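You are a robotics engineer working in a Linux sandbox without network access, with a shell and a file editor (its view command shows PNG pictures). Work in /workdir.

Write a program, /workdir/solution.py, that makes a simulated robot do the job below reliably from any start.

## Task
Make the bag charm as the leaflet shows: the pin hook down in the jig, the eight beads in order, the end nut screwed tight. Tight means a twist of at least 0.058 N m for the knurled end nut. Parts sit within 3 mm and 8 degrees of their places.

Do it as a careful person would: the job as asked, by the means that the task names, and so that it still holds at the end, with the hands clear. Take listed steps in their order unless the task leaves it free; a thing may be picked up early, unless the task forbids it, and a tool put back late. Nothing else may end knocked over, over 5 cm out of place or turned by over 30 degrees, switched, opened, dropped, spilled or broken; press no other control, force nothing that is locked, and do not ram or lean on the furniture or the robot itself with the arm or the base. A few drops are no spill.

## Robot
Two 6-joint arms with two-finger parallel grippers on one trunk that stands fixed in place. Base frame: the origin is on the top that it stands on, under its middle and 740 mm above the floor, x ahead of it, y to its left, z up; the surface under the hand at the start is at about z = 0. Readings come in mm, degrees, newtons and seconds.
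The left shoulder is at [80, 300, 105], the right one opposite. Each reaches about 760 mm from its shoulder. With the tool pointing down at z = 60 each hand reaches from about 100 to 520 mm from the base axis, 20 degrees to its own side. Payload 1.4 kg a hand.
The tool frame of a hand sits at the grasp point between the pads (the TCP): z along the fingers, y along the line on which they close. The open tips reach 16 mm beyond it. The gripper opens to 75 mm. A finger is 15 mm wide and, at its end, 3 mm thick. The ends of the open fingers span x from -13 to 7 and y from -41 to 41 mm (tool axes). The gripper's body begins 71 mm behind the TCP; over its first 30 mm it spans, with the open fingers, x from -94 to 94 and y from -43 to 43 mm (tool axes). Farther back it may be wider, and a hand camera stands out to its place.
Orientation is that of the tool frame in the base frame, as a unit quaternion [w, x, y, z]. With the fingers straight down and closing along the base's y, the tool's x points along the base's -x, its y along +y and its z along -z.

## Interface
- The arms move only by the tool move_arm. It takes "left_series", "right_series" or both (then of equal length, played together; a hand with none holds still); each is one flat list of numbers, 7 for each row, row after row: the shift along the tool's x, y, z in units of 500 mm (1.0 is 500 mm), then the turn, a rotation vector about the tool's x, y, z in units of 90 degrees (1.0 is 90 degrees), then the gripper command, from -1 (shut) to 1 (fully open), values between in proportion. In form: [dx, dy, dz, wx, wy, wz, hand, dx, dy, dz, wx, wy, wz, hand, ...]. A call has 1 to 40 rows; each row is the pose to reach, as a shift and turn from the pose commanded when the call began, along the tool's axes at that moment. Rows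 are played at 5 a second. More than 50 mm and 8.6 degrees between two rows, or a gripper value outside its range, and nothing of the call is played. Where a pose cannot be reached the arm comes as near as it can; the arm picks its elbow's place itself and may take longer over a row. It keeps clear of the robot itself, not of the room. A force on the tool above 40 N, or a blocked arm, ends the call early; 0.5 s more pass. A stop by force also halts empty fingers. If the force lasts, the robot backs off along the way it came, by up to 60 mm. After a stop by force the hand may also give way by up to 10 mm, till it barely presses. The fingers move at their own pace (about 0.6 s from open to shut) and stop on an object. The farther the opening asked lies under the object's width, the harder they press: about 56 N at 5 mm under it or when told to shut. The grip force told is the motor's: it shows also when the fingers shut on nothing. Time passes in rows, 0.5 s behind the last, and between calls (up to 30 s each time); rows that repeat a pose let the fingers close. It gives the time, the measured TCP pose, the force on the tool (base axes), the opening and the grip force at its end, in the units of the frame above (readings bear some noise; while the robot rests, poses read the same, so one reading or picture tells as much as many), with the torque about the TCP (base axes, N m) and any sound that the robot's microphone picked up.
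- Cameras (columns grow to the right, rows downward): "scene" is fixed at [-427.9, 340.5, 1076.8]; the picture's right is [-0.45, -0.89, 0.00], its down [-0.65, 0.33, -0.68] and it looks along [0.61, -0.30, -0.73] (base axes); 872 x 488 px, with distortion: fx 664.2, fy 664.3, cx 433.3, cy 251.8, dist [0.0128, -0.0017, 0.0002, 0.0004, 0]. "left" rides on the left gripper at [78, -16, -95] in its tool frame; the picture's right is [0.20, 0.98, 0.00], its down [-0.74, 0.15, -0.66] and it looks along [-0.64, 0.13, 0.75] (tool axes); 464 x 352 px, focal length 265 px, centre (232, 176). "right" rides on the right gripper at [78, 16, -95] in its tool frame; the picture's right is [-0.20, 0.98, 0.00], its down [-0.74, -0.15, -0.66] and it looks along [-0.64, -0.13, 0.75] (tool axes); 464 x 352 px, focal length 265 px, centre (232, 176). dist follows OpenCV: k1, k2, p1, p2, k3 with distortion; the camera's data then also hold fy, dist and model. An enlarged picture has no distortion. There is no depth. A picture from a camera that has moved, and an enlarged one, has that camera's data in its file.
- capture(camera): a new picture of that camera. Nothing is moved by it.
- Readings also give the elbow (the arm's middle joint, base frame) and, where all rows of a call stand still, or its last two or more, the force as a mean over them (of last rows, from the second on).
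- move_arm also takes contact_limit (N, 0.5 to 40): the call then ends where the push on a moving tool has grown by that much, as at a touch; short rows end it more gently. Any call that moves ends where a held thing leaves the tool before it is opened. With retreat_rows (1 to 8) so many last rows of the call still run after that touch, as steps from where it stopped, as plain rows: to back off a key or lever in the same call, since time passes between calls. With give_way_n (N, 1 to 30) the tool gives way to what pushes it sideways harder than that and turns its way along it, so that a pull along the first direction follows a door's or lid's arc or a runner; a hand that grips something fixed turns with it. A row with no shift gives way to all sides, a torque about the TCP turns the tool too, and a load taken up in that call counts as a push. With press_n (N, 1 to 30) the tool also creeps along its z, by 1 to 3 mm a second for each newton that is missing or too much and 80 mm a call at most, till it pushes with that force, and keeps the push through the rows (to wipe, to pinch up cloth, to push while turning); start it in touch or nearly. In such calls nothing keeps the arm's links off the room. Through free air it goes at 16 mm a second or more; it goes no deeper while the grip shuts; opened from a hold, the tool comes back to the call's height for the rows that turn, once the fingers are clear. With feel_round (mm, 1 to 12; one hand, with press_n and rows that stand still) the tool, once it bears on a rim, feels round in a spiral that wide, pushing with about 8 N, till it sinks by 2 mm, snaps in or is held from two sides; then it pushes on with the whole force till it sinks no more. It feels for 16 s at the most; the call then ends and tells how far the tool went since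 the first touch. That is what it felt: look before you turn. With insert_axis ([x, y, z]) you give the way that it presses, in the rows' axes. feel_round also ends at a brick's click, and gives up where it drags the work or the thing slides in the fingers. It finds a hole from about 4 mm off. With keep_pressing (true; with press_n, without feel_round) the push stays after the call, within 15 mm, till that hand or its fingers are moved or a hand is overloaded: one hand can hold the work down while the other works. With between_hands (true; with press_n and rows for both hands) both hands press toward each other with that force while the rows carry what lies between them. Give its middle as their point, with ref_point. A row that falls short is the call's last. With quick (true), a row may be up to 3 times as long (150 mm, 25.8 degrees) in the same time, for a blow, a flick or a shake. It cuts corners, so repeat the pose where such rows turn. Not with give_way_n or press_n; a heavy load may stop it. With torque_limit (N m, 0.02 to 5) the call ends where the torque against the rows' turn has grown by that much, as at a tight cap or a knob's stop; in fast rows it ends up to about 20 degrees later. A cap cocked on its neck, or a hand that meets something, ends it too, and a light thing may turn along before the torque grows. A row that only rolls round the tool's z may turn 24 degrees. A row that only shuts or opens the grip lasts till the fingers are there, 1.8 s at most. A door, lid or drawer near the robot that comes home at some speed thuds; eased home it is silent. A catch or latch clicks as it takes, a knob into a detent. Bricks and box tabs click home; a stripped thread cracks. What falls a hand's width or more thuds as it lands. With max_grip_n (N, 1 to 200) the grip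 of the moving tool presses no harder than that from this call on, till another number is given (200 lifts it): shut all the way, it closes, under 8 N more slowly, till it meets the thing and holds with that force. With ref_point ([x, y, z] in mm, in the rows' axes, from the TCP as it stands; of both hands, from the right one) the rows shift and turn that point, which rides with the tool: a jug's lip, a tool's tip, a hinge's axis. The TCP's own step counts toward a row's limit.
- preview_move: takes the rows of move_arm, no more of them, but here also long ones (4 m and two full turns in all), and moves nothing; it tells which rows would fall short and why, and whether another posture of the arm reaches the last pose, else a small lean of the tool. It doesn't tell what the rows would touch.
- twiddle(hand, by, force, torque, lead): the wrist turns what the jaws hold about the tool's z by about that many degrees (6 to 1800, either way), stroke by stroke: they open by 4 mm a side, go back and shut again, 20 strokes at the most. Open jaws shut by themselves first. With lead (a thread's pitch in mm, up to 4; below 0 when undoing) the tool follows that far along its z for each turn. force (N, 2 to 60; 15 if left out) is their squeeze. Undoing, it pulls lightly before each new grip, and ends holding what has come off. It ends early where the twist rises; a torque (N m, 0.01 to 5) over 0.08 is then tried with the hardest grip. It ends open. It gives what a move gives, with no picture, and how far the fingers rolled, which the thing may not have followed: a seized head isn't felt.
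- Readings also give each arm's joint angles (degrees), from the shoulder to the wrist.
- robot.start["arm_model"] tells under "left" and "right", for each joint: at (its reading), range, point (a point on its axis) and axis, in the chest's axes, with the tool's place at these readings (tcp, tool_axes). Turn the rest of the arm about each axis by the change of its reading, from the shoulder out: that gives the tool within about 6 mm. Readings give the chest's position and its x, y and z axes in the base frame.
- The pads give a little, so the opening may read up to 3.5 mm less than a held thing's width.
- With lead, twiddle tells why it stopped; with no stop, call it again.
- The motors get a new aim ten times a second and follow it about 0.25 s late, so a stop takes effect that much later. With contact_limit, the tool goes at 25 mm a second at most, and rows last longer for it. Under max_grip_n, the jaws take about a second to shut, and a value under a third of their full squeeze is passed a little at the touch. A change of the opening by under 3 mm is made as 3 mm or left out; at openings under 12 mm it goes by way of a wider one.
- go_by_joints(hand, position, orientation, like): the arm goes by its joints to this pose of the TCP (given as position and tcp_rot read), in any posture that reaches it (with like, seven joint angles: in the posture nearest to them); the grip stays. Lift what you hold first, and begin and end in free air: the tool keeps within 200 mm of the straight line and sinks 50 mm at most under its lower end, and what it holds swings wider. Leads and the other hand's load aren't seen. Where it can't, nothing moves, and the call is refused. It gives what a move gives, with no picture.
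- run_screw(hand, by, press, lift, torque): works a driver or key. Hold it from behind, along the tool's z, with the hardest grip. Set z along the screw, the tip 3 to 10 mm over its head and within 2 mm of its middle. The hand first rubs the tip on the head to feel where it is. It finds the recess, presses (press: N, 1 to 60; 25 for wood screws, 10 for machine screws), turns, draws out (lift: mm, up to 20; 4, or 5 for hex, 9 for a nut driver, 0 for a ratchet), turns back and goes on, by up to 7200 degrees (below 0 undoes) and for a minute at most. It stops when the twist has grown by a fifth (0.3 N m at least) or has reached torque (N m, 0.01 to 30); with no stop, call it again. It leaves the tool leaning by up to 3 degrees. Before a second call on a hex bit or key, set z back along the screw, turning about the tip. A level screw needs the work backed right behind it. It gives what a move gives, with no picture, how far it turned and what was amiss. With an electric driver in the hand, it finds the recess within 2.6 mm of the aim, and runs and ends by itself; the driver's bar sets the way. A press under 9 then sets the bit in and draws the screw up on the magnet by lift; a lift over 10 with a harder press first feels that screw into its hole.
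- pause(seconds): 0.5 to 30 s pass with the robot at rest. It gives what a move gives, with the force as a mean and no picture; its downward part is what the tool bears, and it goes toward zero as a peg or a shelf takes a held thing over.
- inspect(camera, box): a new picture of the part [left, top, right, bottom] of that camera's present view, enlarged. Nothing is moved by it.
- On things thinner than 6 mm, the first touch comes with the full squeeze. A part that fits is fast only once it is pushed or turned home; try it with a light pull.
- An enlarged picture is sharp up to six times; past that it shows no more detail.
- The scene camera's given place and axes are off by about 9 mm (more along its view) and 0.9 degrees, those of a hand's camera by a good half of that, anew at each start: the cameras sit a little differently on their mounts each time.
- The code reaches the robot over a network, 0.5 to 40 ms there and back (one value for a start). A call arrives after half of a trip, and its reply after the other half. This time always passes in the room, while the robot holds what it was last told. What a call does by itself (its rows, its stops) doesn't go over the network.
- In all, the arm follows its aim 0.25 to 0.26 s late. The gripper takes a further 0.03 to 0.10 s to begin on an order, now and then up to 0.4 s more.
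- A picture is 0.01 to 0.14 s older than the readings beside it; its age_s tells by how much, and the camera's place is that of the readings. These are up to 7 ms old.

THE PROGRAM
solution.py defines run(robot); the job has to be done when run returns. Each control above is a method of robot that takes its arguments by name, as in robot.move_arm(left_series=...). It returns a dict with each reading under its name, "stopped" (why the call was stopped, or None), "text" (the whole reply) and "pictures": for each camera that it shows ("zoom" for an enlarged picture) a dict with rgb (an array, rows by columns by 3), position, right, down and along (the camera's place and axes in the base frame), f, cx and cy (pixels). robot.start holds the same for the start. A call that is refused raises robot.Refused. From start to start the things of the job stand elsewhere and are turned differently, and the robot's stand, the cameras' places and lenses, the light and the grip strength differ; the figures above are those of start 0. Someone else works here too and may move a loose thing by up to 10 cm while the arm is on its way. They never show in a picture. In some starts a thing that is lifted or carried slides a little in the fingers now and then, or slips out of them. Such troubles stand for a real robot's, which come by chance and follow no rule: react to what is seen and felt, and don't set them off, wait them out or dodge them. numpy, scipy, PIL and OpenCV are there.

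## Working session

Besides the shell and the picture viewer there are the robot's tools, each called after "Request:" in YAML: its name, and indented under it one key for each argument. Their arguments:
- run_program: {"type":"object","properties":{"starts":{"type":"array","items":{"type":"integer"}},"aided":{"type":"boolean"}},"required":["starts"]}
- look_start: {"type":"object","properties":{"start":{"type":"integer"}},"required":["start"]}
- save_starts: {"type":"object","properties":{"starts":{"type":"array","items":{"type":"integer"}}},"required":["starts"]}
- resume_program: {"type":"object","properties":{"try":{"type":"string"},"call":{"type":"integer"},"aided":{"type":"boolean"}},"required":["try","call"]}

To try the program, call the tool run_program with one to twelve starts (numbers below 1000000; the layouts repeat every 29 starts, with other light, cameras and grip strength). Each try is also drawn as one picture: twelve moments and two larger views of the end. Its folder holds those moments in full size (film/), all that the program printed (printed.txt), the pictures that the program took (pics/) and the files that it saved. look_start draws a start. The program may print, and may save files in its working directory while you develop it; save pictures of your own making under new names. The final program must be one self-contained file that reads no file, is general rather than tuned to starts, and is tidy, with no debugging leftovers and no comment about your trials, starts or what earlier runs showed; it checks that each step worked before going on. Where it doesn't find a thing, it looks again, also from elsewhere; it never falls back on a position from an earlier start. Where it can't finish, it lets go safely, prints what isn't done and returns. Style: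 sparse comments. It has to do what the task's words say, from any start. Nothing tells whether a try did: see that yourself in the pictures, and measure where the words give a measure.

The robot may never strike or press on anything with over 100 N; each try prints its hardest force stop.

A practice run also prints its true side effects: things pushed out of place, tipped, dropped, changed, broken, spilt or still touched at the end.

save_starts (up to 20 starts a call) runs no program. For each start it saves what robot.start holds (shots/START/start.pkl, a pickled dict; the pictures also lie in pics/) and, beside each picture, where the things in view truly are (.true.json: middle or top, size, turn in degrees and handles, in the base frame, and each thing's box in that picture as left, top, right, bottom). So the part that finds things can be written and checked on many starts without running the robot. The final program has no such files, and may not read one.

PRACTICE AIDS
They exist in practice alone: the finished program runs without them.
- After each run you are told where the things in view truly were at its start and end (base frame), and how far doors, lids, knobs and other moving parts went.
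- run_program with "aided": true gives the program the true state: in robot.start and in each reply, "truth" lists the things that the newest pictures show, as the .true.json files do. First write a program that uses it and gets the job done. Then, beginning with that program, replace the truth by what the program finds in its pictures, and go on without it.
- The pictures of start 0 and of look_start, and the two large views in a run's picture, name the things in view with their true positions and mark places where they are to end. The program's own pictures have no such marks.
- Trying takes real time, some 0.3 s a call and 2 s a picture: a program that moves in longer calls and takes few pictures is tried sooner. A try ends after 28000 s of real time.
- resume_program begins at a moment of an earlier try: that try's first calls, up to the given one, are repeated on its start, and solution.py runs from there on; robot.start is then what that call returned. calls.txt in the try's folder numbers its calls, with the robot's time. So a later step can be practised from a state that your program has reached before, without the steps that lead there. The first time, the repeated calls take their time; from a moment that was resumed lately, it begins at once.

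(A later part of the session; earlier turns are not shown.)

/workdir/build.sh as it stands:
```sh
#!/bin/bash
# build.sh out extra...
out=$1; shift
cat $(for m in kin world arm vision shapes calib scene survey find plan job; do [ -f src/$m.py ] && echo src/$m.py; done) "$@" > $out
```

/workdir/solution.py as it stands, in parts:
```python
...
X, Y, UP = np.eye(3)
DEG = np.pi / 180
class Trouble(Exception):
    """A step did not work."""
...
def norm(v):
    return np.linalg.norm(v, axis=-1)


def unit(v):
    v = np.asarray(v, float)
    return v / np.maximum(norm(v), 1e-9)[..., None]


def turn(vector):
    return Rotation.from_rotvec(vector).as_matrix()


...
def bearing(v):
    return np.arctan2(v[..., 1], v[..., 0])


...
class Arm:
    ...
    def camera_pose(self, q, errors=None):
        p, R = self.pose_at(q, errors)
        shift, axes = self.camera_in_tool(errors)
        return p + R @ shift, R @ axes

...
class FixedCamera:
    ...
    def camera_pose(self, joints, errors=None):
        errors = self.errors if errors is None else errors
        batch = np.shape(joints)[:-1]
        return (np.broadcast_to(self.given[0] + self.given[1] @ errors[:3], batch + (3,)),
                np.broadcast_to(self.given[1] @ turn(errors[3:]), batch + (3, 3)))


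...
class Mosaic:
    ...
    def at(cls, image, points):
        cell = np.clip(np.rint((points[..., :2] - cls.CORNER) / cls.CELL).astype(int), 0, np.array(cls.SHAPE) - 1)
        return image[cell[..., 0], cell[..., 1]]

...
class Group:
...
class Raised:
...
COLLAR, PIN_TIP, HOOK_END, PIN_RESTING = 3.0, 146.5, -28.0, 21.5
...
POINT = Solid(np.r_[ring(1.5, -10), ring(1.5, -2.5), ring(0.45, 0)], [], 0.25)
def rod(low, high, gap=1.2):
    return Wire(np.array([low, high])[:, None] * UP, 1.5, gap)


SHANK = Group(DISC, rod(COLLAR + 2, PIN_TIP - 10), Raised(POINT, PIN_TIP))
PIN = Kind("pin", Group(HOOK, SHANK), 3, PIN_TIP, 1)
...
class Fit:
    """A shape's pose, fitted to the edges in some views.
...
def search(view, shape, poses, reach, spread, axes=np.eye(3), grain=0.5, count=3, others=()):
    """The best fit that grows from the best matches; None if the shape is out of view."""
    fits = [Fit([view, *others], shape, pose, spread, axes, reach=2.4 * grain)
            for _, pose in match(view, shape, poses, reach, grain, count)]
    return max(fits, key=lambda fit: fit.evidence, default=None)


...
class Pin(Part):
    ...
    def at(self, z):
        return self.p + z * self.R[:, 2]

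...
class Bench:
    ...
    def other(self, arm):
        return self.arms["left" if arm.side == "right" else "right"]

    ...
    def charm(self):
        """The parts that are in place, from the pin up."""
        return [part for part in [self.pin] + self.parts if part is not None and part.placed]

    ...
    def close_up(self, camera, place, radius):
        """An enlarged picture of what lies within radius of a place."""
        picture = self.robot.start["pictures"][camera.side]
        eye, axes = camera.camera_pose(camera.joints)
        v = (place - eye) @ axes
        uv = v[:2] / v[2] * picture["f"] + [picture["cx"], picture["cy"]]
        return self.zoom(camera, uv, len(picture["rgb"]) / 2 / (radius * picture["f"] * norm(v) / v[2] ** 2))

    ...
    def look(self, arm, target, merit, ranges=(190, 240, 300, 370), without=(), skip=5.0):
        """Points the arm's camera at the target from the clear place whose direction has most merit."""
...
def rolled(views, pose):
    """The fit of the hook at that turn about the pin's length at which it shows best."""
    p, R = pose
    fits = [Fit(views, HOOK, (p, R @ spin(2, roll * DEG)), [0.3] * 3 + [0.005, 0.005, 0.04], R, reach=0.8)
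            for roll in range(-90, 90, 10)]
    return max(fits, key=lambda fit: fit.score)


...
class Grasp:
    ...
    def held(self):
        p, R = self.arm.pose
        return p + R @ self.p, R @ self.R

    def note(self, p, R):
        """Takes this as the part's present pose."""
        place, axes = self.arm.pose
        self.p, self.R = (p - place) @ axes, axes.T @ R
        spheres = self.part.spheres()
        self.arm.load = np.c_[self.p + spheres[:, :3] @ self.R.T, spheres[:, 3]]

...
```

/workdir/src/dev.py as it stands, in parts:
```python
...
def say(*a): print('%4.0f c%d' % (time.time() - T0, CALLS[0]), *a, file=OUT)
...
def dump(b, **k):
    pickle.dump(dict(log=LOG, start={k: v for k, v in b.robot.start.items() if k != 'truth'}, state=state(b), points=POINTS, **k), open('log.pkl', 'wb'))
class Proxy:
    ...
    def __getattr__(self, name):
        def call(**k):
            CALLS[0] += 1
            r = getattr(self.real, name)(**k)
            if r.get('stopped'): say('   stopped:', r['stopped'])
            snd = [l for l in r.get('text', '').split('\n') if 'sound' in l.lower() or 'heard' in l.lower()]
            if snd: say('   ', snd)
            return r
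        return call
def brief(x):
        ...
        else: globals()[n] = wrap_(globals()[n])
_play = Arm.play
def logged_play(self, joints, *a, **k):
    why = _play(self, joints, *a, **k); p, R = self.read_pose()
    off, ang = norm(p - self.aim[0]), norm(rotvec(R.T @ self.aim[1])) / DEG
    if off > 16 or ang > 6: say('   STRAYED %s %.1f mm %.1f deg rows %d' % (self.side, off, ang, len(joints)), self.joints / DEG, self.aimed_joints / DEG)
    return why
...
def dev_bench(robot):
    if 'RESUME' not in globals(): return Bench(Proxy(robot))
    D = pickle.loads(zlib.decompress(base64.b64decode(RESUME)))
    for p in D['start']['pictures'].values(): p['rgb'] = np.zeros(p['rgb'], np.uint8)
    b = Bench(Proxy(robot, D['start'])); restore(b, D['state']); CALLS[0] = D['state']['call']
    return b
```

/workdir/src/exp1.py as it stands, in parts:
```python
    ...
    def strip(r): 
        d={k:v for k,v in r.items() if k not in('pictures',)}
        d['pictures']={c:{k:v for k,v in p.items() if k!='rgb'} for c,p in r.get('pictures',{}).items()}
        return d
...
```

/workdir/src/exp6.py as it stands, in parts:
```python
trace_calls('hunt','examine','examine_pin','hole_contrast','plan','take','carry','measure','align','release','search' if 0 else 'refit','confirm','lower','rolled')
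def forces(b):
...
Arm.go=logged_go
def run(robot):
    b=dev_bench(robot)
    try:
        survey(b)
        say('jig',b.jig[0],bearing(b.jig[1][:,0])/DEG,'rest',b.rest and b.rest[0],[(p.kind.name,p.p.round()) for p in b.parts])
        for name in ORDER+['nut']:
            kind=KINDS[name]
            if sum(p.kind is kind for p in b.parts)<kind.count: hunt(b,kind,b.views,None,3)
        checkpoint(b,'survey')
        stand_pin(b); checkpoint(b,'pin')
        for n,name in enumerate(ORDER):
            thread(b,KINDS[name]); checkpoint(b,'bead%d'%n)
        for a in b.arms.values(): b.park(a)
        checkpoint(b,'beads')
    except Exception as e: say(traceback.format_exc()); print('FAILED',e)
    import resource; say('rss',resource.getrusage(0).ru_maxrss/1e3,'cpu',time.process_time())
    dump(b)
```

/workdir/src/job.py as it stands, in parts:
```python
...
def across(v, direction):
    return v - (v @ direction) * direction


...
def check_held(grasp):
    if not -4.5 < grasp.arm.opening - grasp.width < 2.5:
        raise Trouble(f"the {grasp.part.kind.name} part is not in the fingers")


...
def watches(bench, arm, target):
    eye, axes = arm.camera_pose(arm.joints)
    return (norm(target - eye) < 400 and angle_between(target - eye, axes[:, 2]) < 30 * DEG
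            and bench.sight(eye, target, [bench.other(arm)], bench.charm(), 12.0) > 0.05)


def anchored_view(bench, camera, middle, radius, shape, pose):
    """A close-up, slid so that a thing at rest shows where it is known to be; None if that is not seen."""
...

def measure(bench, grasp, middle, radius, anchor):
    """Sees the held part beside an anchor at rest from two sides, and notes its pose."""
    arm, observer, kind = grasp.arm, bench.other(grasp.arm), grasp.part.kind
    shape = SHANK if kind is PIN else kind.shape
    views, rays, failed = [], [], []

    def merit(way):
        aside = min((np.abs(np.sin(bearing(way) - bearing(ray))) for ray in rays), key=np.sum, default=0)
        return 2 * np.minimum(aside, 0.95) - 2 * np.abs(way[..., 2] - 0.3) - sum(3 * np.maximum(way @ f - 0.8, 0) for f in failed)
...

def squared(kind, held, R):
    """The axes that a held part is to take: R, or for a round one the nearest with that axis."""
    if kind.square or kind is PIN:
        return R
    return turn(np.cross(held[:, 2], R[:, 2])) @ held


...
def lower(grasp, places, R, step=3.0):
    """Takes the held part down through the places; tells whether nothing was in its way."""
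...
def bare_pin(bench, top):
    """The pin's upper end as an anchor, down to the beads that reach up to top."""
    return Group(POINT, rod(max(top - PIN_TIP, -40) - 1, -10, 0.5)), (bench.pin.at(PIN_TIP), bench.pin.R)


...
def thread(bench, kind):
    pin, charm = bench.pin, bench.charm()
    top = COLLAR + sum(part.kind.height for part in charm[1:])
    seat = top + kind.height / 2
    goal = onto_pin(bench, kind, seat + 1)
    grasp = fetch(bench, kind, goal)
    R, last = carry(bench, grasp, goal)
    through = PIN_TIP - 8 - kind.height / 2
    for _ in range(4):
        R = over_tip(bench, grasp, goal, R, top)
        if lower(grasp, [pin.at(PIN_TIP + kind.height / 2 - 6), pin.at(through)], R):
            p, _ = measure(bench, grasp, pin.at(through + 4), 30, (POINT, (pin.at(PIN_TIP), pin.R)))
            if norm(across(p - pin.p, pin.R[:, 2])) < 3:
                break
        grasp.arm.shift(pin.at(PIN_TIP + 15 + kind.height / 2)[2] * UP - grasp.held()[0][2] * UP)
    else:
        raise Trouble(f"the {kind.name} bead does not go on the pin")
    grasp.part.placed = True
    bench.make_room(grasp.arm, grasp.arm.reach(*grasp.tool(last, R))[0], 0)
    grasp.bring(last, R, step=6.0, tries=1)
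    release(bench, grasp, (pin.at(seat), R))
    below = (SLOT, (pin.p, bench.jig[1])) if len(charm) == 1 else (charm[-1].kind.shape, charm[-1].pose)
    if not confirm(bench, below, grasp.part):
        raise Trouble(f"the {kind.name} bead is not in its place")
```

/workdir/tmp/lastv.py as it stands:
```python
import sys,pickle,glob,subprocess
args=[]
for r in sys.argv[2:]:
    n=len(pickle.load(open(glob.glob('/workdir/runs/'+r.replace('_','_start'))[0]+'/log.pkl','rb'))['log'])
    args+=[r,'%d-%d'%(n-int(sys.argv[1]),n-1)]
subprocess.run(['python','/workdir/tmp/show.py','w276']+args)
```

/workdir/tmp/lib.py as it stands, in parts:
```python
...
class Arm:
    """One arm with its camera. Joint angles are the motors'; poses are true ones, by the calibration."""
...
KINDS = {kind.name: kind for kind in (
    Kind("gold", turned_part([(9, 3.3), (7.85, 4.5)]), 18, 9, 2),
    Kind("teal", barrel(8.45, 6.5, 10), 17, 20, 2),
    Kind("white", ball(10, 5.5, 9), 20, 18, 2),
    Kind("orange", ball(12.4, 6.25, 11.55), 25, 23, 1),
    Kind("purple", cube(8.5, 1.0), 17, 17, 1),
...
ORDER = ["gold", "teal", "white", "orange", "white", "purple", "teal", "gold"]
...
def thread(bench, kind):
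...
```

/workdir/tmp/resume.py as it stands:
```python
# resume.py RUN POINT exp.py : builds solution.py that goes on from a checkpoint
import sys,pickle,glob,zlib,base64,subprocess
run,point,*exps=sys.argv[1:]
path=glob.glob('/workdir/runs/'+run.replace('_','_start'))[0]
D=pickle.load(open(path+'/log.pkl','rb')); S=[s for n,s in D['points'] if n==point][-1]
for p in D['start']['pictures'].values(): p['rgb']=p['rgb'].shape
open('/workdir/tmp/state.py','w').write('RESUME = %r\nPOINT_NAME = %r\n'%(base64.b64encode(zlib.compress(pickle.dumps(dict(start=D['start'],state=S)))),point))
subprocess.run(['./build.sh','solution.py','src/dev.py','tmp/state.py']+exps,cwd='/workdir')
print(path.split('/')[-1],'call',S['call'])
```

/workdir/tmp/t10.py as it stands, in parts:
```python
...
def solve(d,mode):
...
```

View /workdir/tmp/o.png

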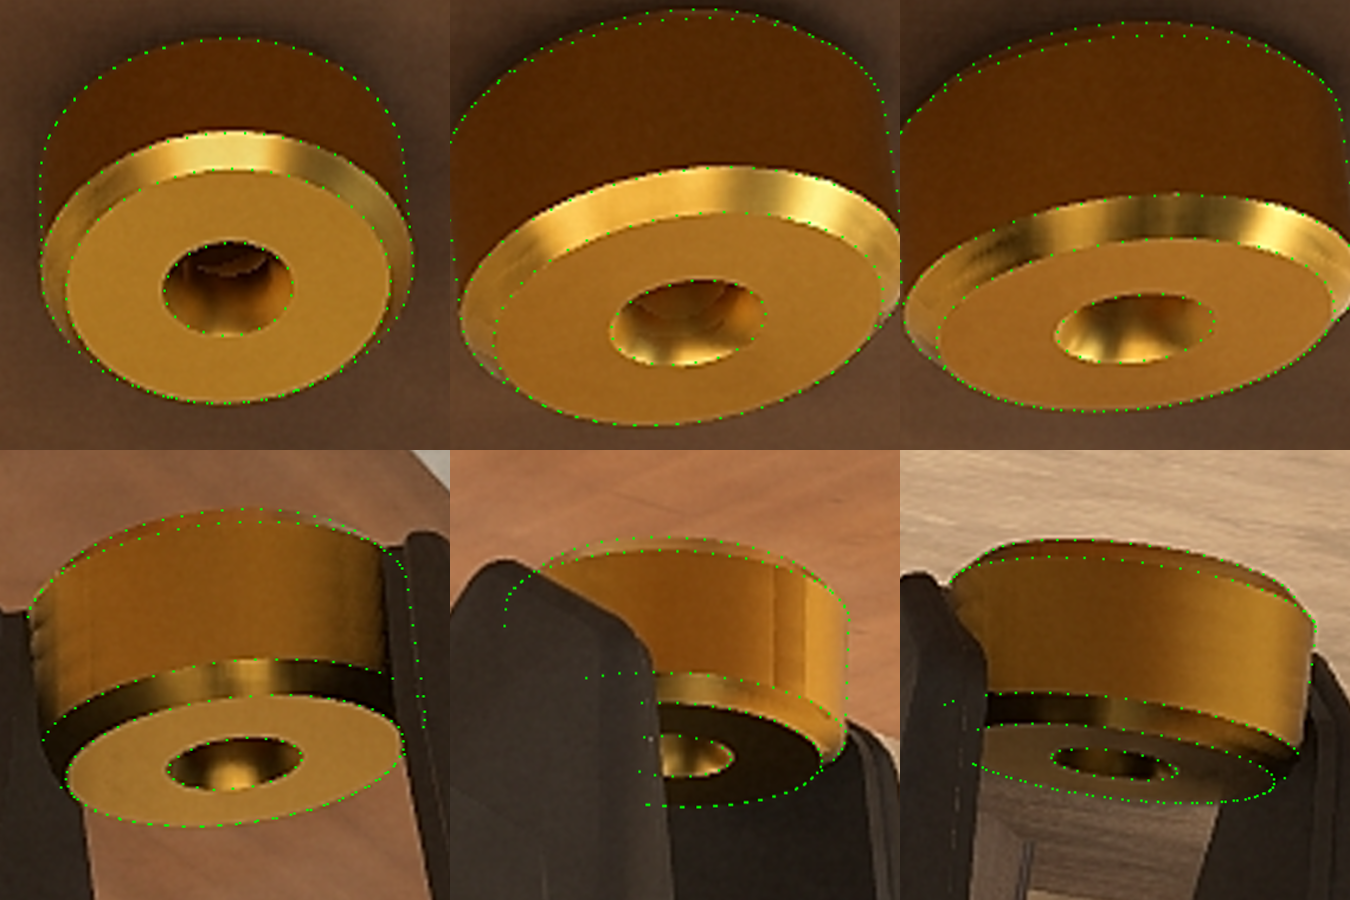

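```bash
cd /workdir && export OMP_NUM_THREADS=1 OPENBLAS_NUM_THREADS=1 && python - <<'E'
s=open('src/job.py').read()
a=s.index('def measure'); b=s.index('def squared')
s=s[:a]+'''def spot_held(view, grasp, shape, pose):
    """Fits the held part near a pose; it may have slid and swung between the pads."""
    closing = grasp.arm.pose[1][:, 1]
    for reach, swings in ((7, [0]), (12, np.arange(-32, 33, 8))):
        poses = [(pose[0], turn(swing * DEG * closing) @ pose[1]) for swing in swings]
        fit = search(view, shape, poses, reach, [5, 5, 5, 0.08, 0.08, 0.08], grain=0.3, count=4)
        if fit and fit.score > 0.45:
            break
    return fit if fit and fit.score > 0.27 else None


def measure(bench, grasp, middle, radius, anchor):
    """Sees the held part beside an anchor at rest from two sides, and notes its pose."""
    arm, observer, kind = grasp.arm, bench.other(grasp.arm), grasp.part.kind
    shape, pose = SHANK if kind is PIN else kind.shape, grasp.held()
    views, rays, tried = [], [], []

    def merit(way):
        aside = np.max([np.abs(np.sin(bearing(way) - bearing(ray))) for ray in rays] or [0], 0)
        return 3 * np.minimum(aside, 0.85) - 2 * np.abs(way[:, 2] - 0.3) - sum(8 * np.maximum(way @ t - 0.85, 0) for t in tried)

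    check_held(grasp)
    for attempt in range(6):
        camera = observer if attempt else arm
        if attempt > 1:
            bench.look(observer, middle, merit, (240, 300), bench.charm(), 12.0)
        elif attempt and not watches(bench, observer, middle):
            continue
        tried.append(unit(camera.camera_pose(camera.joints)[0] - middle))
        view = anchored_view(bench, camera, middle, radius, *anchor)
        fit = view and spot_held(view, grasp, shape, pose)
        if not fit:
            continue
        pose = fit.pose
        views.append(view)
        rays.append(unit(view.eye - fit.p))
        if any(abs(np.sin(bearing(ray) - bearing(rays[-1]))) > 0.55 for ray in rays):
            flat = [np.eye(3) - np.outer(ray, ray) for ray in rays]
            p = np.linalg.solve(sum(flat), sum(P @ view.eye for P, view in zip(flat, views)))
            pose = Fit(views, shape, (p, fit.R), [2, 2, 2, 0.03, 0.03, 0.03], reach=0.9).pose
            pose = (pose[0], rolled(views, pose).R) if kind is PIN else pose
            grasp.note(*pose)
            return pose
    raise Trouble(f"the held {kind.name} part was not seen from two sides")


def beside_pin(bench, grasp):
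    """Whether a camera shows the pin running past the held bead and not into it."""
    kind, (p, R) = grasp.part.kind, grasp.held()
    below = rod(-kind.height / 2 - 22, -kind.height / 2 - 2, 0.5)
    for arm in bench.arms.values():
        if arm is grasp.arm or watches(bench, arm, p):
            view = bench.close_up(arm, p - 10 * UP, 36)
            bead = spot_held(view, grasp, kind.shape, (p, R))
            wire = bead and search(view, below, [(bead.p, bench.pin.R)], 16, [5, 5, 5, 0.03, 0.03, 0.03], grain=0.3)
            if wire and wire.score > 0.5 and abs((wire.p - bead.p) @ unit(np.cross(UP, view.eye - p))) > 6:
                return True
    return False


'''+s[b:]
s=s.replace('''        if lower(grasp, [pin.at(PIN_TIP + kind.height / 2 - 6), pin.at(through)], R):
            p, _ = measure(bench, grasp, pin.at(through + 4), 30, (POINT, (pin.at(PIN_TIP), pin.R)))
            if norm(across(p - pin.p, pin.R[:, 2])) < 3:
                break
''','''        if lower(grasp, [pin.at(PIN_TIP + kind.height / 2 - 6), pin.at(through)], R) and not beside_pin(bench, grasp):
            break
''')
s=s.replace("return Group(POINT, rod(max(top - PIN_TIP, -40) - 1, -10, 0.5))","return Group(POINT, rod(max(top - PIN_TIP, -40), -10, 0.5)) if top < PIN_TIP - 12 else POINT")
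s=s.replace('''    return Group(POINT, rod(max(top - PIN_TIP, -40), -10, 0.5)) if top < PIN_TIP - 12 else POINT, (bench.pin.at(PIN_TIP), bench.pin.R)''','''    shapes = [POINT] + [rod(max(top - PIN_TIP, -40), -10, 0.5)] * (top < PIN_TIP - 12)
    shapes += [Raised(part.kind.shape, (part.p - bench.pin.p)[2] - PIN_TIP) for part in bench.charm()[-1:] if top > PIN_TIP - 20]
    return Group(*shapes), (bench.pin.at(PIN_TIP), bench.pin.R)''')
open('src/job.py','w').write(s)
s=open('src/exp6.py').read()
s=s.replace("'confirm','lower','rolled')","'confirm','lower','beside_pin','spot_held')")
open('src/exp6.py','w').write(s)
E
grep -n "def bare_pin" -A6 src/job.py; ./build.sh solution.py src/dev.py src/exp6.py
```

```text
245:def bare_pin(bench, top):
246-    """The pin's upper end as an anchor, down to the beads that reach up to top."""
247-    shapes = [POINT] + [rod(max(top - PIN_TIP, -40), -10, 0.5)] * (top < PIN_TIP - 12)
248-    shapes += [Raised(part.kind.shape, (part.p - bench.pin.p)[2] - PIN_TIP) for part in bench.charm()[-1:] if top > PIN_TIP - 20]
249-    return Group(*shapes), (bench.pin.at(PIN_TIP), bench.pin.R)
250-
251-
```

Request:
run_program:
  starts: [2,27,9]

```text
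start 2: the program ran to its end; ended at 583 s after 561 calls; force stops 0; side effects: none; picture: runs/013_start2/film.png
truly, at the start (base frame, mm): charm pin middle [418.0, -160.0, 22.0], turned -2.0 degrees; gold disc bead middle [339.0, 86.0, 5.0], turned -83.0 degrees; teal barrel bead middle [404.0, 125.0, 10.0], turned -174.0 degrees; white round bead middle [373.0, -11.0, 9.0], turned 27.0 degrees; large orange bead middle [184.0, 34.0, 12.0], turned -137.0 degrees; white round bead middle [412.0, 175.0, 9.0], turned -166.0 degrees; purple cube bead middle [285.0, 170.0, 19.0], turned -48.0 degrees; teal barrel bead middle [334.0, -10.0, 10.0], turned 90.0 degrees; gold disc bead middle [160.0, -131.0, 5.0], turned 73.0 degrees; knurled end nut middle [324.0, -73.0, 18.0], turned 171.0 degrees; pin rest middle [418.0, -163.0, 13.0], turned -92.0 degrees; bead board middle [256.0, 237.0, 8.0], turned -75.0 degrees; pink round bead middle [335.0, -140.0, 19.0], turned -90.0 degrees; black barrel bead middle [227.0, 229.0, 20.0], turned -75.0 degrees; bead board middle [305.0, -140.0, 8.0], turned -90.0 degrees; leaflet middle [595.0, 30.0, 133.0], turned -84.0 degrees
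truly, at the end (base frame, mm): charm pin middle [280.0, 50.0, 93.0], turned 90.0 degrees; gold disc bead middle [280.0, 50.0, 166.0], turned -147.0 degrees; teal barrel bead middle [280.0, 50.0, 56.0], turned 163.0 degrees; white round bead middle [280.0, 50.0, 75.0], turned 19.0 degrees; large orange bead middle [280.0, 51.0, 95.0], turned 154.0 degrees; white round bead middle [279.0, 50.0, 116.0], turned 170.0 degrees; purple cube bead middle [279.0, 51.0, 133.0], turned -1.0 degrees; teal barrel bead middle [280.0, 50.0, 152.0], turned 78.0 degrees; gold disc bead middle [279.0, 50.0, 41.0], turned 114.0 degrees; knurled end nut middle [324.0, -73.0, 18.0], turned 171.0 degrees; green cube bead middle [271.0, 298.0, 19.0], turned -75.0 degrees; bead board middle [256.0, 237.0, 8.0], turned -75.0 degrees; bead board middle [305.0, -140.0, 8.0], turned -90.0 degrees; pink round bead middle [335.0, -140.0, 19.0], turned -90.0 degrees; pin rest middle [418.0, -163.0, 13.0], turned -92.0 degrees

start 27: the program ran to its end; ended at 517 s after 489 calls; force stops 0; side effects: none; picture: runs/013_start27/film.png
truly, at the start (base frame, mm): charm pin middle [409.0, -98.0, 22.0], turned -8.0 degrees; gold disc bead middle [138.0, -37.0, 5.0], turned 92.0 degrees; teal barrel bead middle [490.0, 158.0, 10.0], turned -73.0 degrees; white round bead middle [109.0, 106.0, 9.0], turned -151.0 degrees; large orange bead middle [484.0, 6.0, 12.0], turned -174.0 degrees; white round bead middle [194.0, -55.0, 9.0], turned 120.0 degrees; purple cube bead middle [355.0, 15.0, 9.0], turned -107.0 degrees; teal barrel bead middle [420.0, 41.0, 10.0], turned -1.0 degrees; gold disc bead middle [198.0, -197.0, 5.0], turned 96.0 degrees; knurled end nut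 middle [353.0, -38.0, 8.0], turned -115.0 degrees; green cube bead middle [335.0, 245.0, 19.0], turned -90.0 degrees; pink round bead middle [335.0, -190.0, 19.0], turned -90.0 degrees; bead board middle [305.0, 190.0, 8.0], turned -90.0 degrees; bead board middle [305.0, -190.0, 8.0], turned -90.0 degrees; black barrel bead middle [275.0, 190.0, 20.0], turned -90.0 degrees; pin rest middle [409.0, -101.0, 13.0], turned -98.0 degrees
truly, at the end (base frame, mm): charm pin middle [280.0, 0.0, 93.0], turned 90.0 degrees; gold disc bead middle [280.0, 0.0, 41.0], turned -162.0 degrees; teal barrel bead middle [281.0, 0.0, 56.0], turned -64.0 degrees; white round bead middle [280.0, 0.0, 116.0], turned 169.0 degrees; large orange bead middle [280.0, 1.0, 95.0], turned 166.0 degrees; white round bead middle [280.0, 0.0, 75.0], turned 63.0 degrees; purple cube bead middle [281.0, 0.0, 133.0], turned -93.0 degrees; teal barrel bead middle [280.0, 0.0, 152.0], turned -77.0 degrees; gold disc bead middle [280.0, 1.0, 166.0], turned 76.0 degrees; knurled end nut middle [353.0, -38.0, 8.0], turned -115.0 degrees; green cube bead middle [335.0, 245.0, 19.0], turned -90.0 degrees; black barrel bead middle [275.0, 190.0, 20.0], turned -90.0 degrees; bead board middle [305.0, -190.0, 8.0], turned -90.0 degrees; pink round bead middle [335.0, -190.0, 19.0], turned -90.0 degrees; bead board middle [305.0, 190.0, 8.0], turned -90.0 degrees

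start 9: the program ran to its end; ended at 483 s after 404 calls; force stops 1, the hardest at 54 N; side effects: bc bead1 is still touched; picture: runs/013_start9/film.png
truly, at the start (base frame, mm): charm pin middle [311.0, -188.0, 22.0], turned 1.0 degrees; gold disc bead middle [87.0, 99.0, 5.0], turned -65.0 degrees; teal barrel bead middle [58.0, -86.0, 10.0], turned 142.0 degrees; white round bead middle [115.0, 48.0, 9.0], turned -47.0 degrees; large orange bead middle [270.0, 20.0, 12.0], turned 149.0 degrees; white round bead middle [116.0, -19.0, 9.0], turned 162.0 degrees; purple cube bead middle [218.0, 317.0, 9.0], turned -23.0 degrees; teal barrel bead middle [419.0, 2.0, 10.0], turned -167.0 degrees; gold disc bead middle [413.0, -77.0, 5.0], turned -166.0 degrees; knurled end nut middle [238.0, -57.0, 8.0], turned 41.0 degrees; pin rest middle [312.0, -191.0, 13.0], turned -89.0 degrees; green cube bead middle [235.0, 245.0, 19.0], turned -90.0 degrees; pink round bead middle [235.0, -190.0, 19.0], turned -90.0 degrees; bead board middle [205.0, 190.0, 8.0], turned -90.0 degrees; bead board middle [205.0, -190.0, 8.0], turned -90.0 degrees; sealed bead jar middle [630.0, 390.0, 40.0], turned -81.0 degrees
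truly, at the end (base frame, mm): charm pin middle [180.0, 0.0, 93.0], turned 90.0 degrees; teal barrel bead middle [58.0, -86.0, 10.0], turned 142.0 degrees; white round bead middle [180.0, 0.0, 75.0], turned -81.0 degrees; large orange bead middle [180.0, 0.0, 95.0], turned 106.0 degrees; white round bead middle [180.0, 0.0, 116.0], turned -167.0 degrees; purple cube bead middle [180.0, 0.0, 133.0], turned -176.0 degrees; teal barrel bead middle [180.0, 0.0, 56.0], turned -179.0 degrees; gold disc bead middle [413.0, -77.0, 5.0], turned -166.0 degrees; knurled end nut middle [238.0, -57.0, 8.0], turned 41.0 degrees; bead board middle [205.0, -190.0, 8.0], turned -90.0 degrees; pink round bead middle [235.0, -190.0, 19.0], turned -90.0 degrees; black barrel bead middle [175.0, 190.0, 20.0], turned -90.0 degrees; bead board middle [205.0, 190.0, 8.0], turned -90.0 degrees; green cube bead middle [235.0, 245.0, 19.0], turned -90.0 degrees; pin rest middle [312.0, -191.0, 13.0], turned -89.0 degrees; leaflet middle [558.0, 38.0, 133.0], turned -90.0 degrees
FAILED stopped in row 6 (right hand): the force on the tool passed its limit at 54 N (the readings are from after the stop); the commanded pose is now the measured one
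```

```bash
cd /workdir && export OMP_NUM_THREADS=1 OPENBLAS_NUM_THREADS=1; grep -B9 Traceback runs/013_start9/out.txt | cut -c1-190; grep -A14 Traceback runs/013_start9/out.txt | grep "line"; grep -h "spot_held" runs/013_start*/out.txt | sed 's/.*grasp([a-z]* hp.*open\([0-9]*\)).*->/\1/; s/fit(.* s\(0\.[0-9]*\).*/\1/' | sort | awk '{a[$1]=a[$1]" "$2} END{for(k in a) print k":"a[k]}' | cut -c1-200; grep -c "measure(" runs/013_start*/out.txt; grep -h "TROUBLE\|STRAYED\|-> False\|rss" runs/013_start*/out.txt | grep -v beside | cut -c1-150; python tmp/lastv.py 5 013_9
```

```text
 435 c397  plan(teal@[ 58.3 -87.   10. ] z[0. 0. 1.]) -> grasp(right hp[-0.5  0.  11. ] axis[-0.5   0.   -0.87] open33)
 438 c399   refit(teal@[ 58.3 -87.   10. ] z[0. 0. 1.] (v197)) -> None
 438 c400    STRAYED right 46.7 mm 7.7 deg rows 5 [113.16 -12.69 129.33  66.09  27.81  93.53] [107.27 -12.29 135.73  48.53  29.15  86.83]
 439 c401    STRAYED right 84.0 mm 11.6 deg rows 5 [113.15 -12.67 129.32  66.08  27.81  93.52] [102.16  -9.63 141.56  33.36  28.69  81.  ]
 439 c402    STRAYED right 121.3 mm 15.5 deg rows 5 [113.01 -12.66 129.35  65.96  27.81  93.37] [ 97.32  -4.66 146.42  17.19  27.42  75.7 ]
 439 c402       go right [ 46.1 -92.1  32.3] err [-15.  -19.9  28.5] F [0.7, 0.8, 1.2] open 33.3
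 439 c403   refit(teal@[ 58.7 -87.6  10. ] z[0. 0. 1.] (v197,v198)) -> None
 440 c404    stopped: stopped in row 6 (right hand): the force on the tool passed its limit at 54 N (the readings are from after the stop); the commanded pose is now the measured one
 440 c404  take(grasp(right hp[-0.5  0.  11. ] axis[-0.5   0.   -0.87] open33)) TROUBLE stopped in row 6 (right hand): the force on the tool passed its limit at 54 N (the readings are from a
 440 c404 Traceback (most recent call last):
  File "solution.py", line 2223, in run
  File "solution.py", line 2091, in thread
  File "solution.py", line 2042, in fetch
  File "solution.py", line 2176, in traced
  File "solution.py", line 1861, in take
19: 0.47 0.51 0.52 0.53 0.53 0.53 0.56 0.56 0.57 0.58 0.60 0.60
33: 0.36 0.36 0.37 0.38 0.40 0.42 0.43 0.44 0.45 0.45 0.47 0.47 0.47 0.48 0.48 0.48 0.48 0.48 0.49 0.50 0.50 0.50 0.50 0.52 0.52 0.53 0.53 0.53 0.53 0.54 0.54 0.54 0.55 0.55 0.55 0.55 0.55 0.55 0.55 0
34: 0.40 0.43 0.44 0.45 0.46 0.46 0.46 0.47 0.47 0.48 0.48 0.50 0.51 0.51 0.52 0.53 0.53 0.54 0.54 0.54 0.56 0.57 0.58 0.58 0.59 0.61 0.62 0.62 0.62 0.62 0.62 0.62 0.63 0.63 0.63 0.64 0.64 0.64 0.65 0
36: 0.39 0.46 0.47 0.48 0.48 0.50 0.52 0.52 0.53 0.53 0.53 0.53 0.54 0.54 0.54 0.55 0.55 0.55 0.55 0.55 0.58 0.60 0.60 0.60 0.61 0.61 0.62 0.62 0.62 0.63 0.63 0.64 0.64 0.65 0.66 0.66 0.66 0.66 0.66 0
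41: 0.37 0.38 0.38 0.40 0.42 0.43 0.44 0.46 0.46 0.46 0.50 0.51 0.53 0.53 0.54 0.55 0.55 0.56 0.57 0.58 0.58 0.60 0.60 0.60 0.60 0.61 0.62 0.63 0.64 0.64 0.64 0.65 0.66 0.69 0.73 None
runs/013_start2/out.txt:42
runs/013_start27/out.txt:34
runs/013_start9/out.txt:21
 297 c295    STRAYED left 51.8 mm 15.2 deg rows 7 [-50.58 -21.65 106.51  79.34  11.15  10.84] [-69.86 -16.73 110.58  78.64  -3.16 -13.74]
 310 c304    STRAYED right 24.3 mm 5.3 deg rows 2 [ 60.95  13.89 113.7   35.66 -30.8  -66.96] [ 61.24  14.38 114.58  39.52 -30.66 -66.77]
 312 c305    STRAYED right 24.3 mm 5.3 deg rows 2 [ 60.95  13.89 113.7   35.66 -30.8  -66.96] [ 61.24  14.38 114.58  39.52 -30.66 -66.77]
 323 c314    STRAYED left 58.8 mm 15.2 deg rows 8 [-51.04 -26.02  96.66  66.84  -8.93 -27.99] [-74.25 -16.98  97.    76.31 -33.33 -51.03]
 326 c316    STRAYED left 47.7 mm 12.9 deg rows 12 [ -6.51 -13.37  88.3   87.57  45.63  52.94] [-20.96 -17.51  97.45  79.59  32.36  47.78]
 342 c343    STRAYED left 46.5 mm 12.6 deg rows 3 [ -5.42 -30.15 109.52  66.94  48.74  34.19] [-19.37 -33.59 116.57  62.81  35.17  33.76]
 346 c349    STRAYED left 46.7 mm 12.5 deg rows 3 [  0.25 -38.87 124.46  53.04  58.48  30.43] [-10.96 -41.2  129.7   52.71  46.81  35.46]
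 351 c358    STRAYED left 47.4 mm 12.6 deg rows 3 [  3.41 -47.97 141.5   29.01  65.5   16.78] [ -3.75 -47.65 142.98  39.65  58.14  33.42]
 367 c372    STRAYED left 33.6 mm 12.8 deg rows 11 [-13.3   17.7   88.5   66.06  11.56   5.28] [-19.82  17.64  95.42  59.9    0.2    6.02]
 371 c374    STRAYED left 31.9 mm 12.7 deg rows 5 [-13.36  -2.87 121.16  28.66   8.82  -8.9 ] [-18.64  -2.05 126.63  23.39  -0.15  -2.19]
 372 c376    STRAYED left 35.9 mm 12.9 deg rows 7 [-20.62   5.67 125.03  17.08  -1.15  -4.13] [-24.16   8.44 130.73   9.81  -9.42   3.93]
 372 c377    STRAYED left 33.8 mm 13.0 deg rows 2 [-19.24   5.53 126.41  16.05  -0.89  -3.07] [-22.49   8.23 131.79   8.91  -8.74   5.47]
 373 c378    STRAYED left 33.6 mm 12.9 deg rows 2 [-18.86   5.53 125.93  16.37  -0.54  -2.55] [-22.2    8.01 131.44   9.35  -8.31   5.94]
 374 c380    STRAYED left 33.4 mm 12.6 deg rows 3 [-19.17   8.73 125.56  13.81  -0.57  -2.51] [-22.12  11.57 130.67   6.63  -8.11   6.02]
 374 c381    STRAYED left 34.2 mm 12.5 deg rows 2 [-18.99   8.69 125.44  13.7   -0.58  -2.55] [-21.8   11.59 130.6    6.5   -7.94   6.01]
 374 c382    STRAYED left 35.0 mm 12.6 deg rows 2 [-18.78   9.02 124.99  14.04  -0.38  -2.64] [-21.67  11.67 130.65   6.45  -7.76   6.02]
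 375 c383    STRAYED left 34.8 mm 12.7 deg rows 2 [-18.73   9.02 125.08  13.91  -0.11  -2.56] [-21.67  11.67 130.65   6.45  -7.76   6.02]
 376 c384    STRAYED left 28.8 mm 12.8 deg rows 6 [-17.12   4.33 119.01  24.69   0.57  -1.38] [-21.59   5.46 124.66  18.67  -7.71   6.09]
 377 c385    STRAYED left 28.7 mm 12.8 deg rows 2 [-17.12   4.34 119.02  24.67   0.57  -1.38] [-21.59   5.46 124.66  18.67  -7.71   6.09]
 382 c387    STRAYED left 68.8 mm 12.6 deg rows 9 [-33.33  -4.14  78.39  68.32  12.48  -1.2 ] [-46.14  -5.39  90.21  63.03   0.89  -1.11]
 383 c388    STRAYED left 71.4 mm 12.7 deg rows 8 [-49.31  -2.65  89.38  61.69  -3.05  -8.94] [-59.11  -1.38 101.21  56.06 -12.21  -8.43]
 384 c389    STRAYED left 66.7 mm 12.9 deg rows 3 [-48.38  -6.28  95.69  59.07  -3.81  -8.44] [-57.88  -5.16 107.19  53.26 -13.04  -7.07]
 385 c390    STRAYED left 65.7 mm 12.7 deg rows 2 [-47.7   -6.82  95.87  58.78  -3.71  -7.19] [-57.13  -5.85 107.31  53.   -12.84  -5.7 ]
 389 c394    STRAYED left 63.8 mm 12.8 deg rows 2 [-46.4  -11.24 101.42  54.56  -3.25  -6.63] [-56.01 -10.29 112.21  49.24 -12.45  -4.67]
 390 c395    STRAYED left 64.6 mm 12.8 deg rows 2 [-45.74 -11.27 101.12  54.47  -2.26  -5.7 ] [-55.63 -10.31 111.8   49.48 -11.69  -4.02]
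 391 c396    STRAYED left 64.7 mm 12.8 deg rows 2 [-46.06 -11.12 100.87  54.82  -2.33  -5.94] [-55.84 -10.01 111.47  49.95 -11.71  -4.39]
 392 c399    STRAYED left 64.4 mm 13.0 deg rows 2 [-46.68 -11.05 100.69  55.1   -2.87  -6.01] [-56.53  -9.71 111.1   50.47 -12.6   -4.67]
 394 c402    STRAYED left 65.0 mm 12.5 deg rows 2 [-46.81 -10.71 101.37  55.04  -3.31  -6.26] [-56.27  -9.45 112.26  49.41 -12.22  -4.58]
 394 c403    STRAYED left 64.4 mm 12.4 deg rows 2 [-46.44 -11.03 102.28  53.84  -2.7   -5.88] [-55.97  -9.82 112.9   48.45 -11.63  -4.19]
 395 c404    STRAYED left 64.5 mm 12.7 deg rows 2 [-46.39 -11.38 102.51  53.58  -2.49  -5.95] [-56.    -9.87 112.7   48.72 -11.48  -4.27]
 397 c407    STRAYED left 65.1 mm 12.6 deg rows 5 [-45.36  -9.85 102.76  53.73  -0.01  -5.84] [-54.62  -8.2  113.01  48.55  -8.91  -4.11]
 400 c408    STRAYED left 65.2 mm 12.6 deg rows 8 [-45.86  -9.73 107.34  49.18  -0.09  -6.32] [-54.52  -7.92 117.45  44.08  -9.15  -4.42]
 404 c410    STRAYED left 65.4 mm 12.9 deg rows 9 [-46.97  -9.75 117.9   38.71  -1.25  -7.84] [-54.15  -6.76 127.28  33.19  -9.51  -4.44]
 405 c411    STRAYED left 64.8 mm 12.6 deg rows 2 [-47.06  -9.32 117.55  39.02  -1.19  -7.77] [-54.15  -6.76 127.28  33.19  -9.51  -4.44]
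 406 c412    STRAYED left 61.5 mm 12.7 deg rows 5 [-46.53 -15.17 115.36  47.08  -1.06  -7.49] [-54.67 -13.58 125.3   42.08  -9.76  -4.9 ]
 407 c414    STRAYED left 42.5 mm 12.8 deg rows 7 [-24.13  -7.01 112.13  64.87   7.39 -15.67] [-31.51  -6.75 120.14  59.57  -3.52 -15.36]
 410 c416    STRAYED left 16.5 mm 12.6 deg rows 12 [ 62.68 -12.79 103.85  87.51  -0.03  -7.69] [ 57.11 -19.08 105.14  82.06  -3.17  -6.63]
 426 c432    STRAYED left 59.0 mm 12.5 deg rows 15 [-42.57 -28.13  95.42  69.98  -0.29 -16.65] [-59.43 -28.67 105.81  67.16 -14.05 -19.5 ]
 433 c442    STRAYED left 55.4 mm 12.6 deg rows 3 [-31.25 -29.04  97.55  69.3   13.79  -1.05] [-48.39 -30.54 107.03  66.24  -0.45  -3.14]
 446 c462    STRAYED left 68.9 mm 12.8 deg rows 8 [-74.58 -16.28  90.42  77.77 -43.9  -67.76] [-85.65 -13.06 101.41  77.42 -49.99 -72.41]
 474 c484    STRAYED left 17.1 mm 12.6 deg rows 15 [ 63.48 -12.69 103.65  87.56   0.15  -6.98] [ 57.11 -19.08 105.14  82.06  -3.17  -6.63]
 482 c490    STRAYED left 47.2 mm 12.6 deg rows 20 [ -6.65 -13.35  88.15  88.    45.38  53.08] [-20.96 -17.51  97.45  79.59  32.36  47.78]
 498 c504    STRAYED left 38.9 mm 13.1 deg rows 8 [-19.57  14.94  80.79  85.89  19.82  90.88] [-27.73  13.8   90.41  78.94   8.6   88.39]
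 500 c506    STRAYED left 41.0 mm 13.0 deg rows 11 [-21.64 -19.26 110.04  70.56  16.54  13.5 ] [-32.53 -20.46 118.46  65.67   4.52  12.36]
 520 c526    STRAYED left 56.9 mm 12.6 deg rows 7 [-43.5  -28.44  95.97  69.61  -1.01 -17.39] [-59.43 -28.67 105.81  67.16 -14.05 -19.5 ]
 527 c536    STRAYED left 55.3 mm 12.9 deg rows 6 [-48.69 -40.77 112.63  55.57  -7.79 -20.59] [-64.31 -40.55 120.74  55.15 -20.19 -20.67]
 531 c542    STRAYED left 51.6 mm 13.2 deg rows 3 [-31.52 -42.16 114.62  55.12  13.83  -4.73] [-48.1  -43.27 122.11  53.94  -0.09  -3.26]
 547 c560    STRAYED left 16.6 mm 12.6 deg rows 17 [ 63.07 -12.67 103.65  87.64   0.09  -7.14] [ 57.11 -19.08 105.14  82.06  -3.17  -6.63]
 549 c561 rss 340.064 cpu 100.561876147
 173 c172    STRAYED right 32.1 mm 5.3 deg rows 19 [-57.79 -16.14 110.9   77.88  -0.68  -0.25] [-57.   -19.95 106.08  81.76   1.65  -0.44]
 247 c253    STRAYED right 32.2 mm 4.8 deg rows 16 [-57.87 -16.62 111.21  77.43  -0.75  -0.17] [-57.   -19.95 106.08  81.76   1.65  -0.44]
 437 c449    STRAYED right 32.0 mm 5.2 deg rows 11 [-57.83 -16.42 111.09  77.81  -0.63  -0.14] [-57.   -19.95 106.08  81.76   1.65  -0.44]
 470 c489    STRAYED right 31.9 mm 5.1 deg rows 20 [-58.16 -16.39 111.02  77.67  -1.06  -0.85] [-57.   -19.95 106.08  81.76   1.65  -0.44]
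 470 c489 rss 338.732 cpu 83.355713276
 438 c400    STRAYED right 46.7 mm 7.7 deg rows 5 [113.16 -12.69 129.33  66.09  27.81  93.53] [107.27 -12.29 135.73  48.53  29.15  86.83]
 439 c401    STRAYED right 84.0 mm 11.6 deg rows 5 [113.15 -12.67 129.32  66.08  27.81  93.52] [102.16  -9.63 141.56  33.36  28.69  81.  ]
 439 c402    STRAYED right 121.3 mm 15.5 deg rows 5 [113.01 -12.66 129.35  65.96  27.81  93.37] [ 97.32  -4.66 146.42  17.19  27.42  75.7 ]
 440 c404  take(grasp(right hp[-0.5  0.  11. ] axis[-0.5   0.   -0.87] open33)) TROUBLE stopped in row 6 (right hand): the force on the tool passed it
 440 c404 rss 327.38 cpu 98.058925248
```

View /workdir/runs/013_start9/film.png

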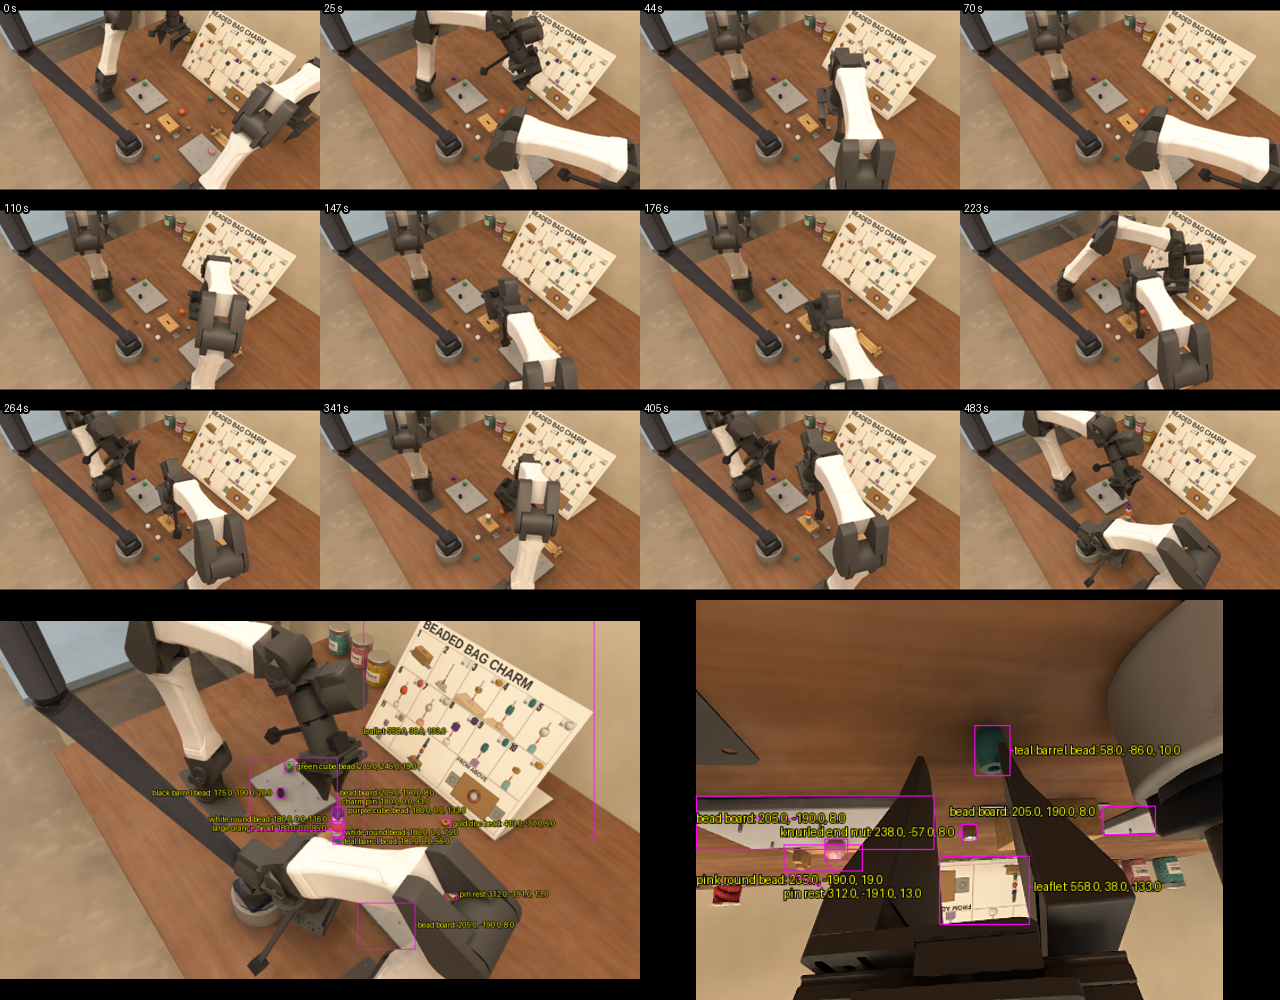

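```bash
cd /workdir && export OMP_NUM_THREADS=1 OPENBLAS_NUM_THREADS=1 && grep -h checkpoint runs/013_start2/out.txt runs/013_start9/out.txt | tr '\n' ';' ; python - <<'E'
s=open('src/dev.py').read()
a=s.index("            if r.get('stopped')"); b=s.index("            return r\n        return call")
s=s[:a]+'''            odd = [l for l in r.get('text', '').split('\\n') if l.split(':')[0] not in r and l.strip()]
            if odd and name not in ('inspect', 'capture'): say('   TEXT', name, ' | '.join(odd)[:500])
'''+s[b:]
s=s.replace("if off > 16 or ang > 6:","if (off > 8 or ang > 2.5) and STRAYS.append(0) is None and len(STRAYS) < 12:").replace("_play = Arm.play","STRAYS = []\n_play = Arm.play")
open('src/dev.py','w').write(s)
open('src/exp7.py','w').write('''
def run(robot):
    b=dev_bench(robot)
    try:
        thread(b,KINDS[ORDER[len(b.charm())-1]])
    except Exception as e: say('FAILED',e)
    dump(b)
''')
E
python tmp/resume.py 013_9 bead5 src/exp7.py
```

```text
 134 c146 checkpoint survey; 178 c179 checkpoint pin; 205 c213 checkpoint bead0; 247 c251 checkpoint bead1; 296 c294 checkpoint bead2; 365 c371 checkpoint bead3; 406 c413 checkpoint bead4; 456 c470 checkpoint bead5; 497 c503 checkpoint bead6; 546 c559 checkpoint bead7; 549 c561 checkpoint beads; 136 c140 checkpoint survey; 181 c173 checkpoint pin; 219 c210 checkpoint bead0; 260 c246 checkpoint bead1; 317 c281 checkpoint bead2; 353 c314 checkpoint bead3; 385 c347 checkpoint bead4; 431 c395 checkpoint bead5;    thread(b,KINDS[name]); checkpoint(b,'bead%d'%n);013_start9 call 395
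```

Request:
resume_program:
  try: "013_start9"
  call: 395

```text
start 9: the program ran to its end; ended at 487 s after 13 calls; force stops 0; side effects: none; picture: runs/014_start9/film.png
truly, at the start (base frame, mm): charm pin middle [311.0, -188.0, 22.0], turned 1.0 degrees; gold disc bead middle [87.0, 99.0, 5.0], turned -65.0 degrees; teal barrel bead middle [58.0, -86.0, 10.0], turned 142.0 degrees; white round bead middle [115.0, 48.0, 9.0], turned -47.0 degrees; large orange bead middle [270.0, 20.0, 12.0], turned 149.0 degrees; white round bead middle [116.0, -19.0, 9.0], turned 162.0 degrees; purple cube bead middle [218.0, 317.0, 9.0], turned -23.0 degrees; teal barrel bead middle [419.0, 2.0, 10.0], turned -167.0 degrees; gold disc bead middle [413.0, -77.0, 5.0], turned -166.0 degrees; knurled end nut middle [238.0, -57.0, 8.0], turned 41.0 degrees; pin rest middle [312.0, -191.0, 13.0], turned -89.0 degrees; green cube bead middle [235.0, 245.0, 19.0], turned -90.0 degrees; pink round bead middle [235.0, -190.0, 19.0], turned -90.0 degrees; bead board middle [205.0, 190.0, 8.0], turned -90.0 degrees; bead board middle [205.0, -190.0, 8.0], turned -90.0 degrees; sealed bead jar middle [630.0, 390.0, 40.0], turned -81.0 degrees
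truly, at the end (base frame, mm): charm pin middle [180.0, 0.0, 93.0], turned 90.0 degrees; gold disc bead middle [181.0, 0.0, 41.0], turned -153.0 degrees; teal barrel bead middle [72.0, -74.0, 8.0], turned 180.0 degrees; white round bead middle [180.0, 0.0, 75.0], turned -81.0 degrees; large orange bead middle [180.0, 0.0, 95.0], turned 106.0 degrees; white round bead middle [180.0, 0.0, 116.0], turned -167.0 degrees; purple cube bead middle [180.0, 0.0, 133.0], turned -176.0 degrees; teal barrel bead middle [180.0, 0.0, 56.0], turned -179.0 degrees; gold disc bead middle [413.0, -77.0, 5.0], turned -166.0 degrees; bead board middle [205.0, -190.0, 8.0], turned -90.0 degrees; pink round bead middle [235.0, -190.0, 19.0], turned -90.0 degrees; black barrel bead middle [175.0, 190.0, 20.0], turned -90.0 degrees; bead board middle [205.0, 190.0, 8.0], turned -90.0 degrees; pin rest middle [312.0, -191.0, 13.0], turned -89.0 degrees; green cube bead middle [235.0, 245.0, 19.0], turned -90.0 degrees; leaflet middle [558.0, 38.0, 133.0], turned -90.0 degrees
```

```bash
cd /workdir && cut -c1-520 runs/014_start9/out.txt
```

```text
 280 c398    STRAYED right 15.9 mm 3.6 deg rows 9 [113.18 -13.07 129.55  66.01  27.86  93.5 ] [112.49 -13.2  129.3   62.51  28.68  92.69]
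 281 c400    STRAYED right 47.0 mm 7.4 deg rows 5 [113.01 -12.93 129.46  65.99  27.84  93.33] [107.21 -12.12 135.65  48.49  29.1   86.51]
 281 c401    STRAYED right 84.0 mm 11.2 deg rows 5 [113.01 -12.93 129.46  65.99  27.84  93.33] [102.29  -9.4  141.44  33.44  28.66  80.73]
 281 c402    STRAYED right 120.4 mm 14.8 deg rows 5 [112.93 -12.83 129.57  65.58  27.87  93.09] [ 97.61  -4.39 146.25  17.39  27.43  75.45]
 282 c404    STRAYED right 125.9 mm 14.5 deg rows 6 [106.62 -13.62 140.38  48.23  28.4   85.98] [ 91.72   6.29 150.42  -3.76  25.01  69.44]
 283 c405    STRAYED right 132.2 mm 14.7 deg rows 2 [106.52 -13.09 139.97  48.53  28.34  85.87] [ 91.83   7.97 147.55  -2.36  25.35  69.37]
 283 c406    STRAYED right 139.2 mm 14.9 deg rows 2 [106.53 -13.11 139.99  48.54  28.34  85.88] [ 91.91   9.38 145.2   -1.68  25.61  69.3 ]
 284 c407    STRAYED right 136.9 mm 14.3 deg rows 2 [106.62 -13.21 140.34  47.75  29.35  85.61] [ 91.91   9.38 145.2   -1.68  25.61  69.3 ]
 285 c408    STRAYED right 118.4 mm 14.7 deg rows 6 [106.41 -13.41 139.64  48.91  29.17  85.5 ] [ 91.75  -0.4  140.36  12.83  25.54  69.13]
 285 c408 FAILED the teal part is not in the fingers
```

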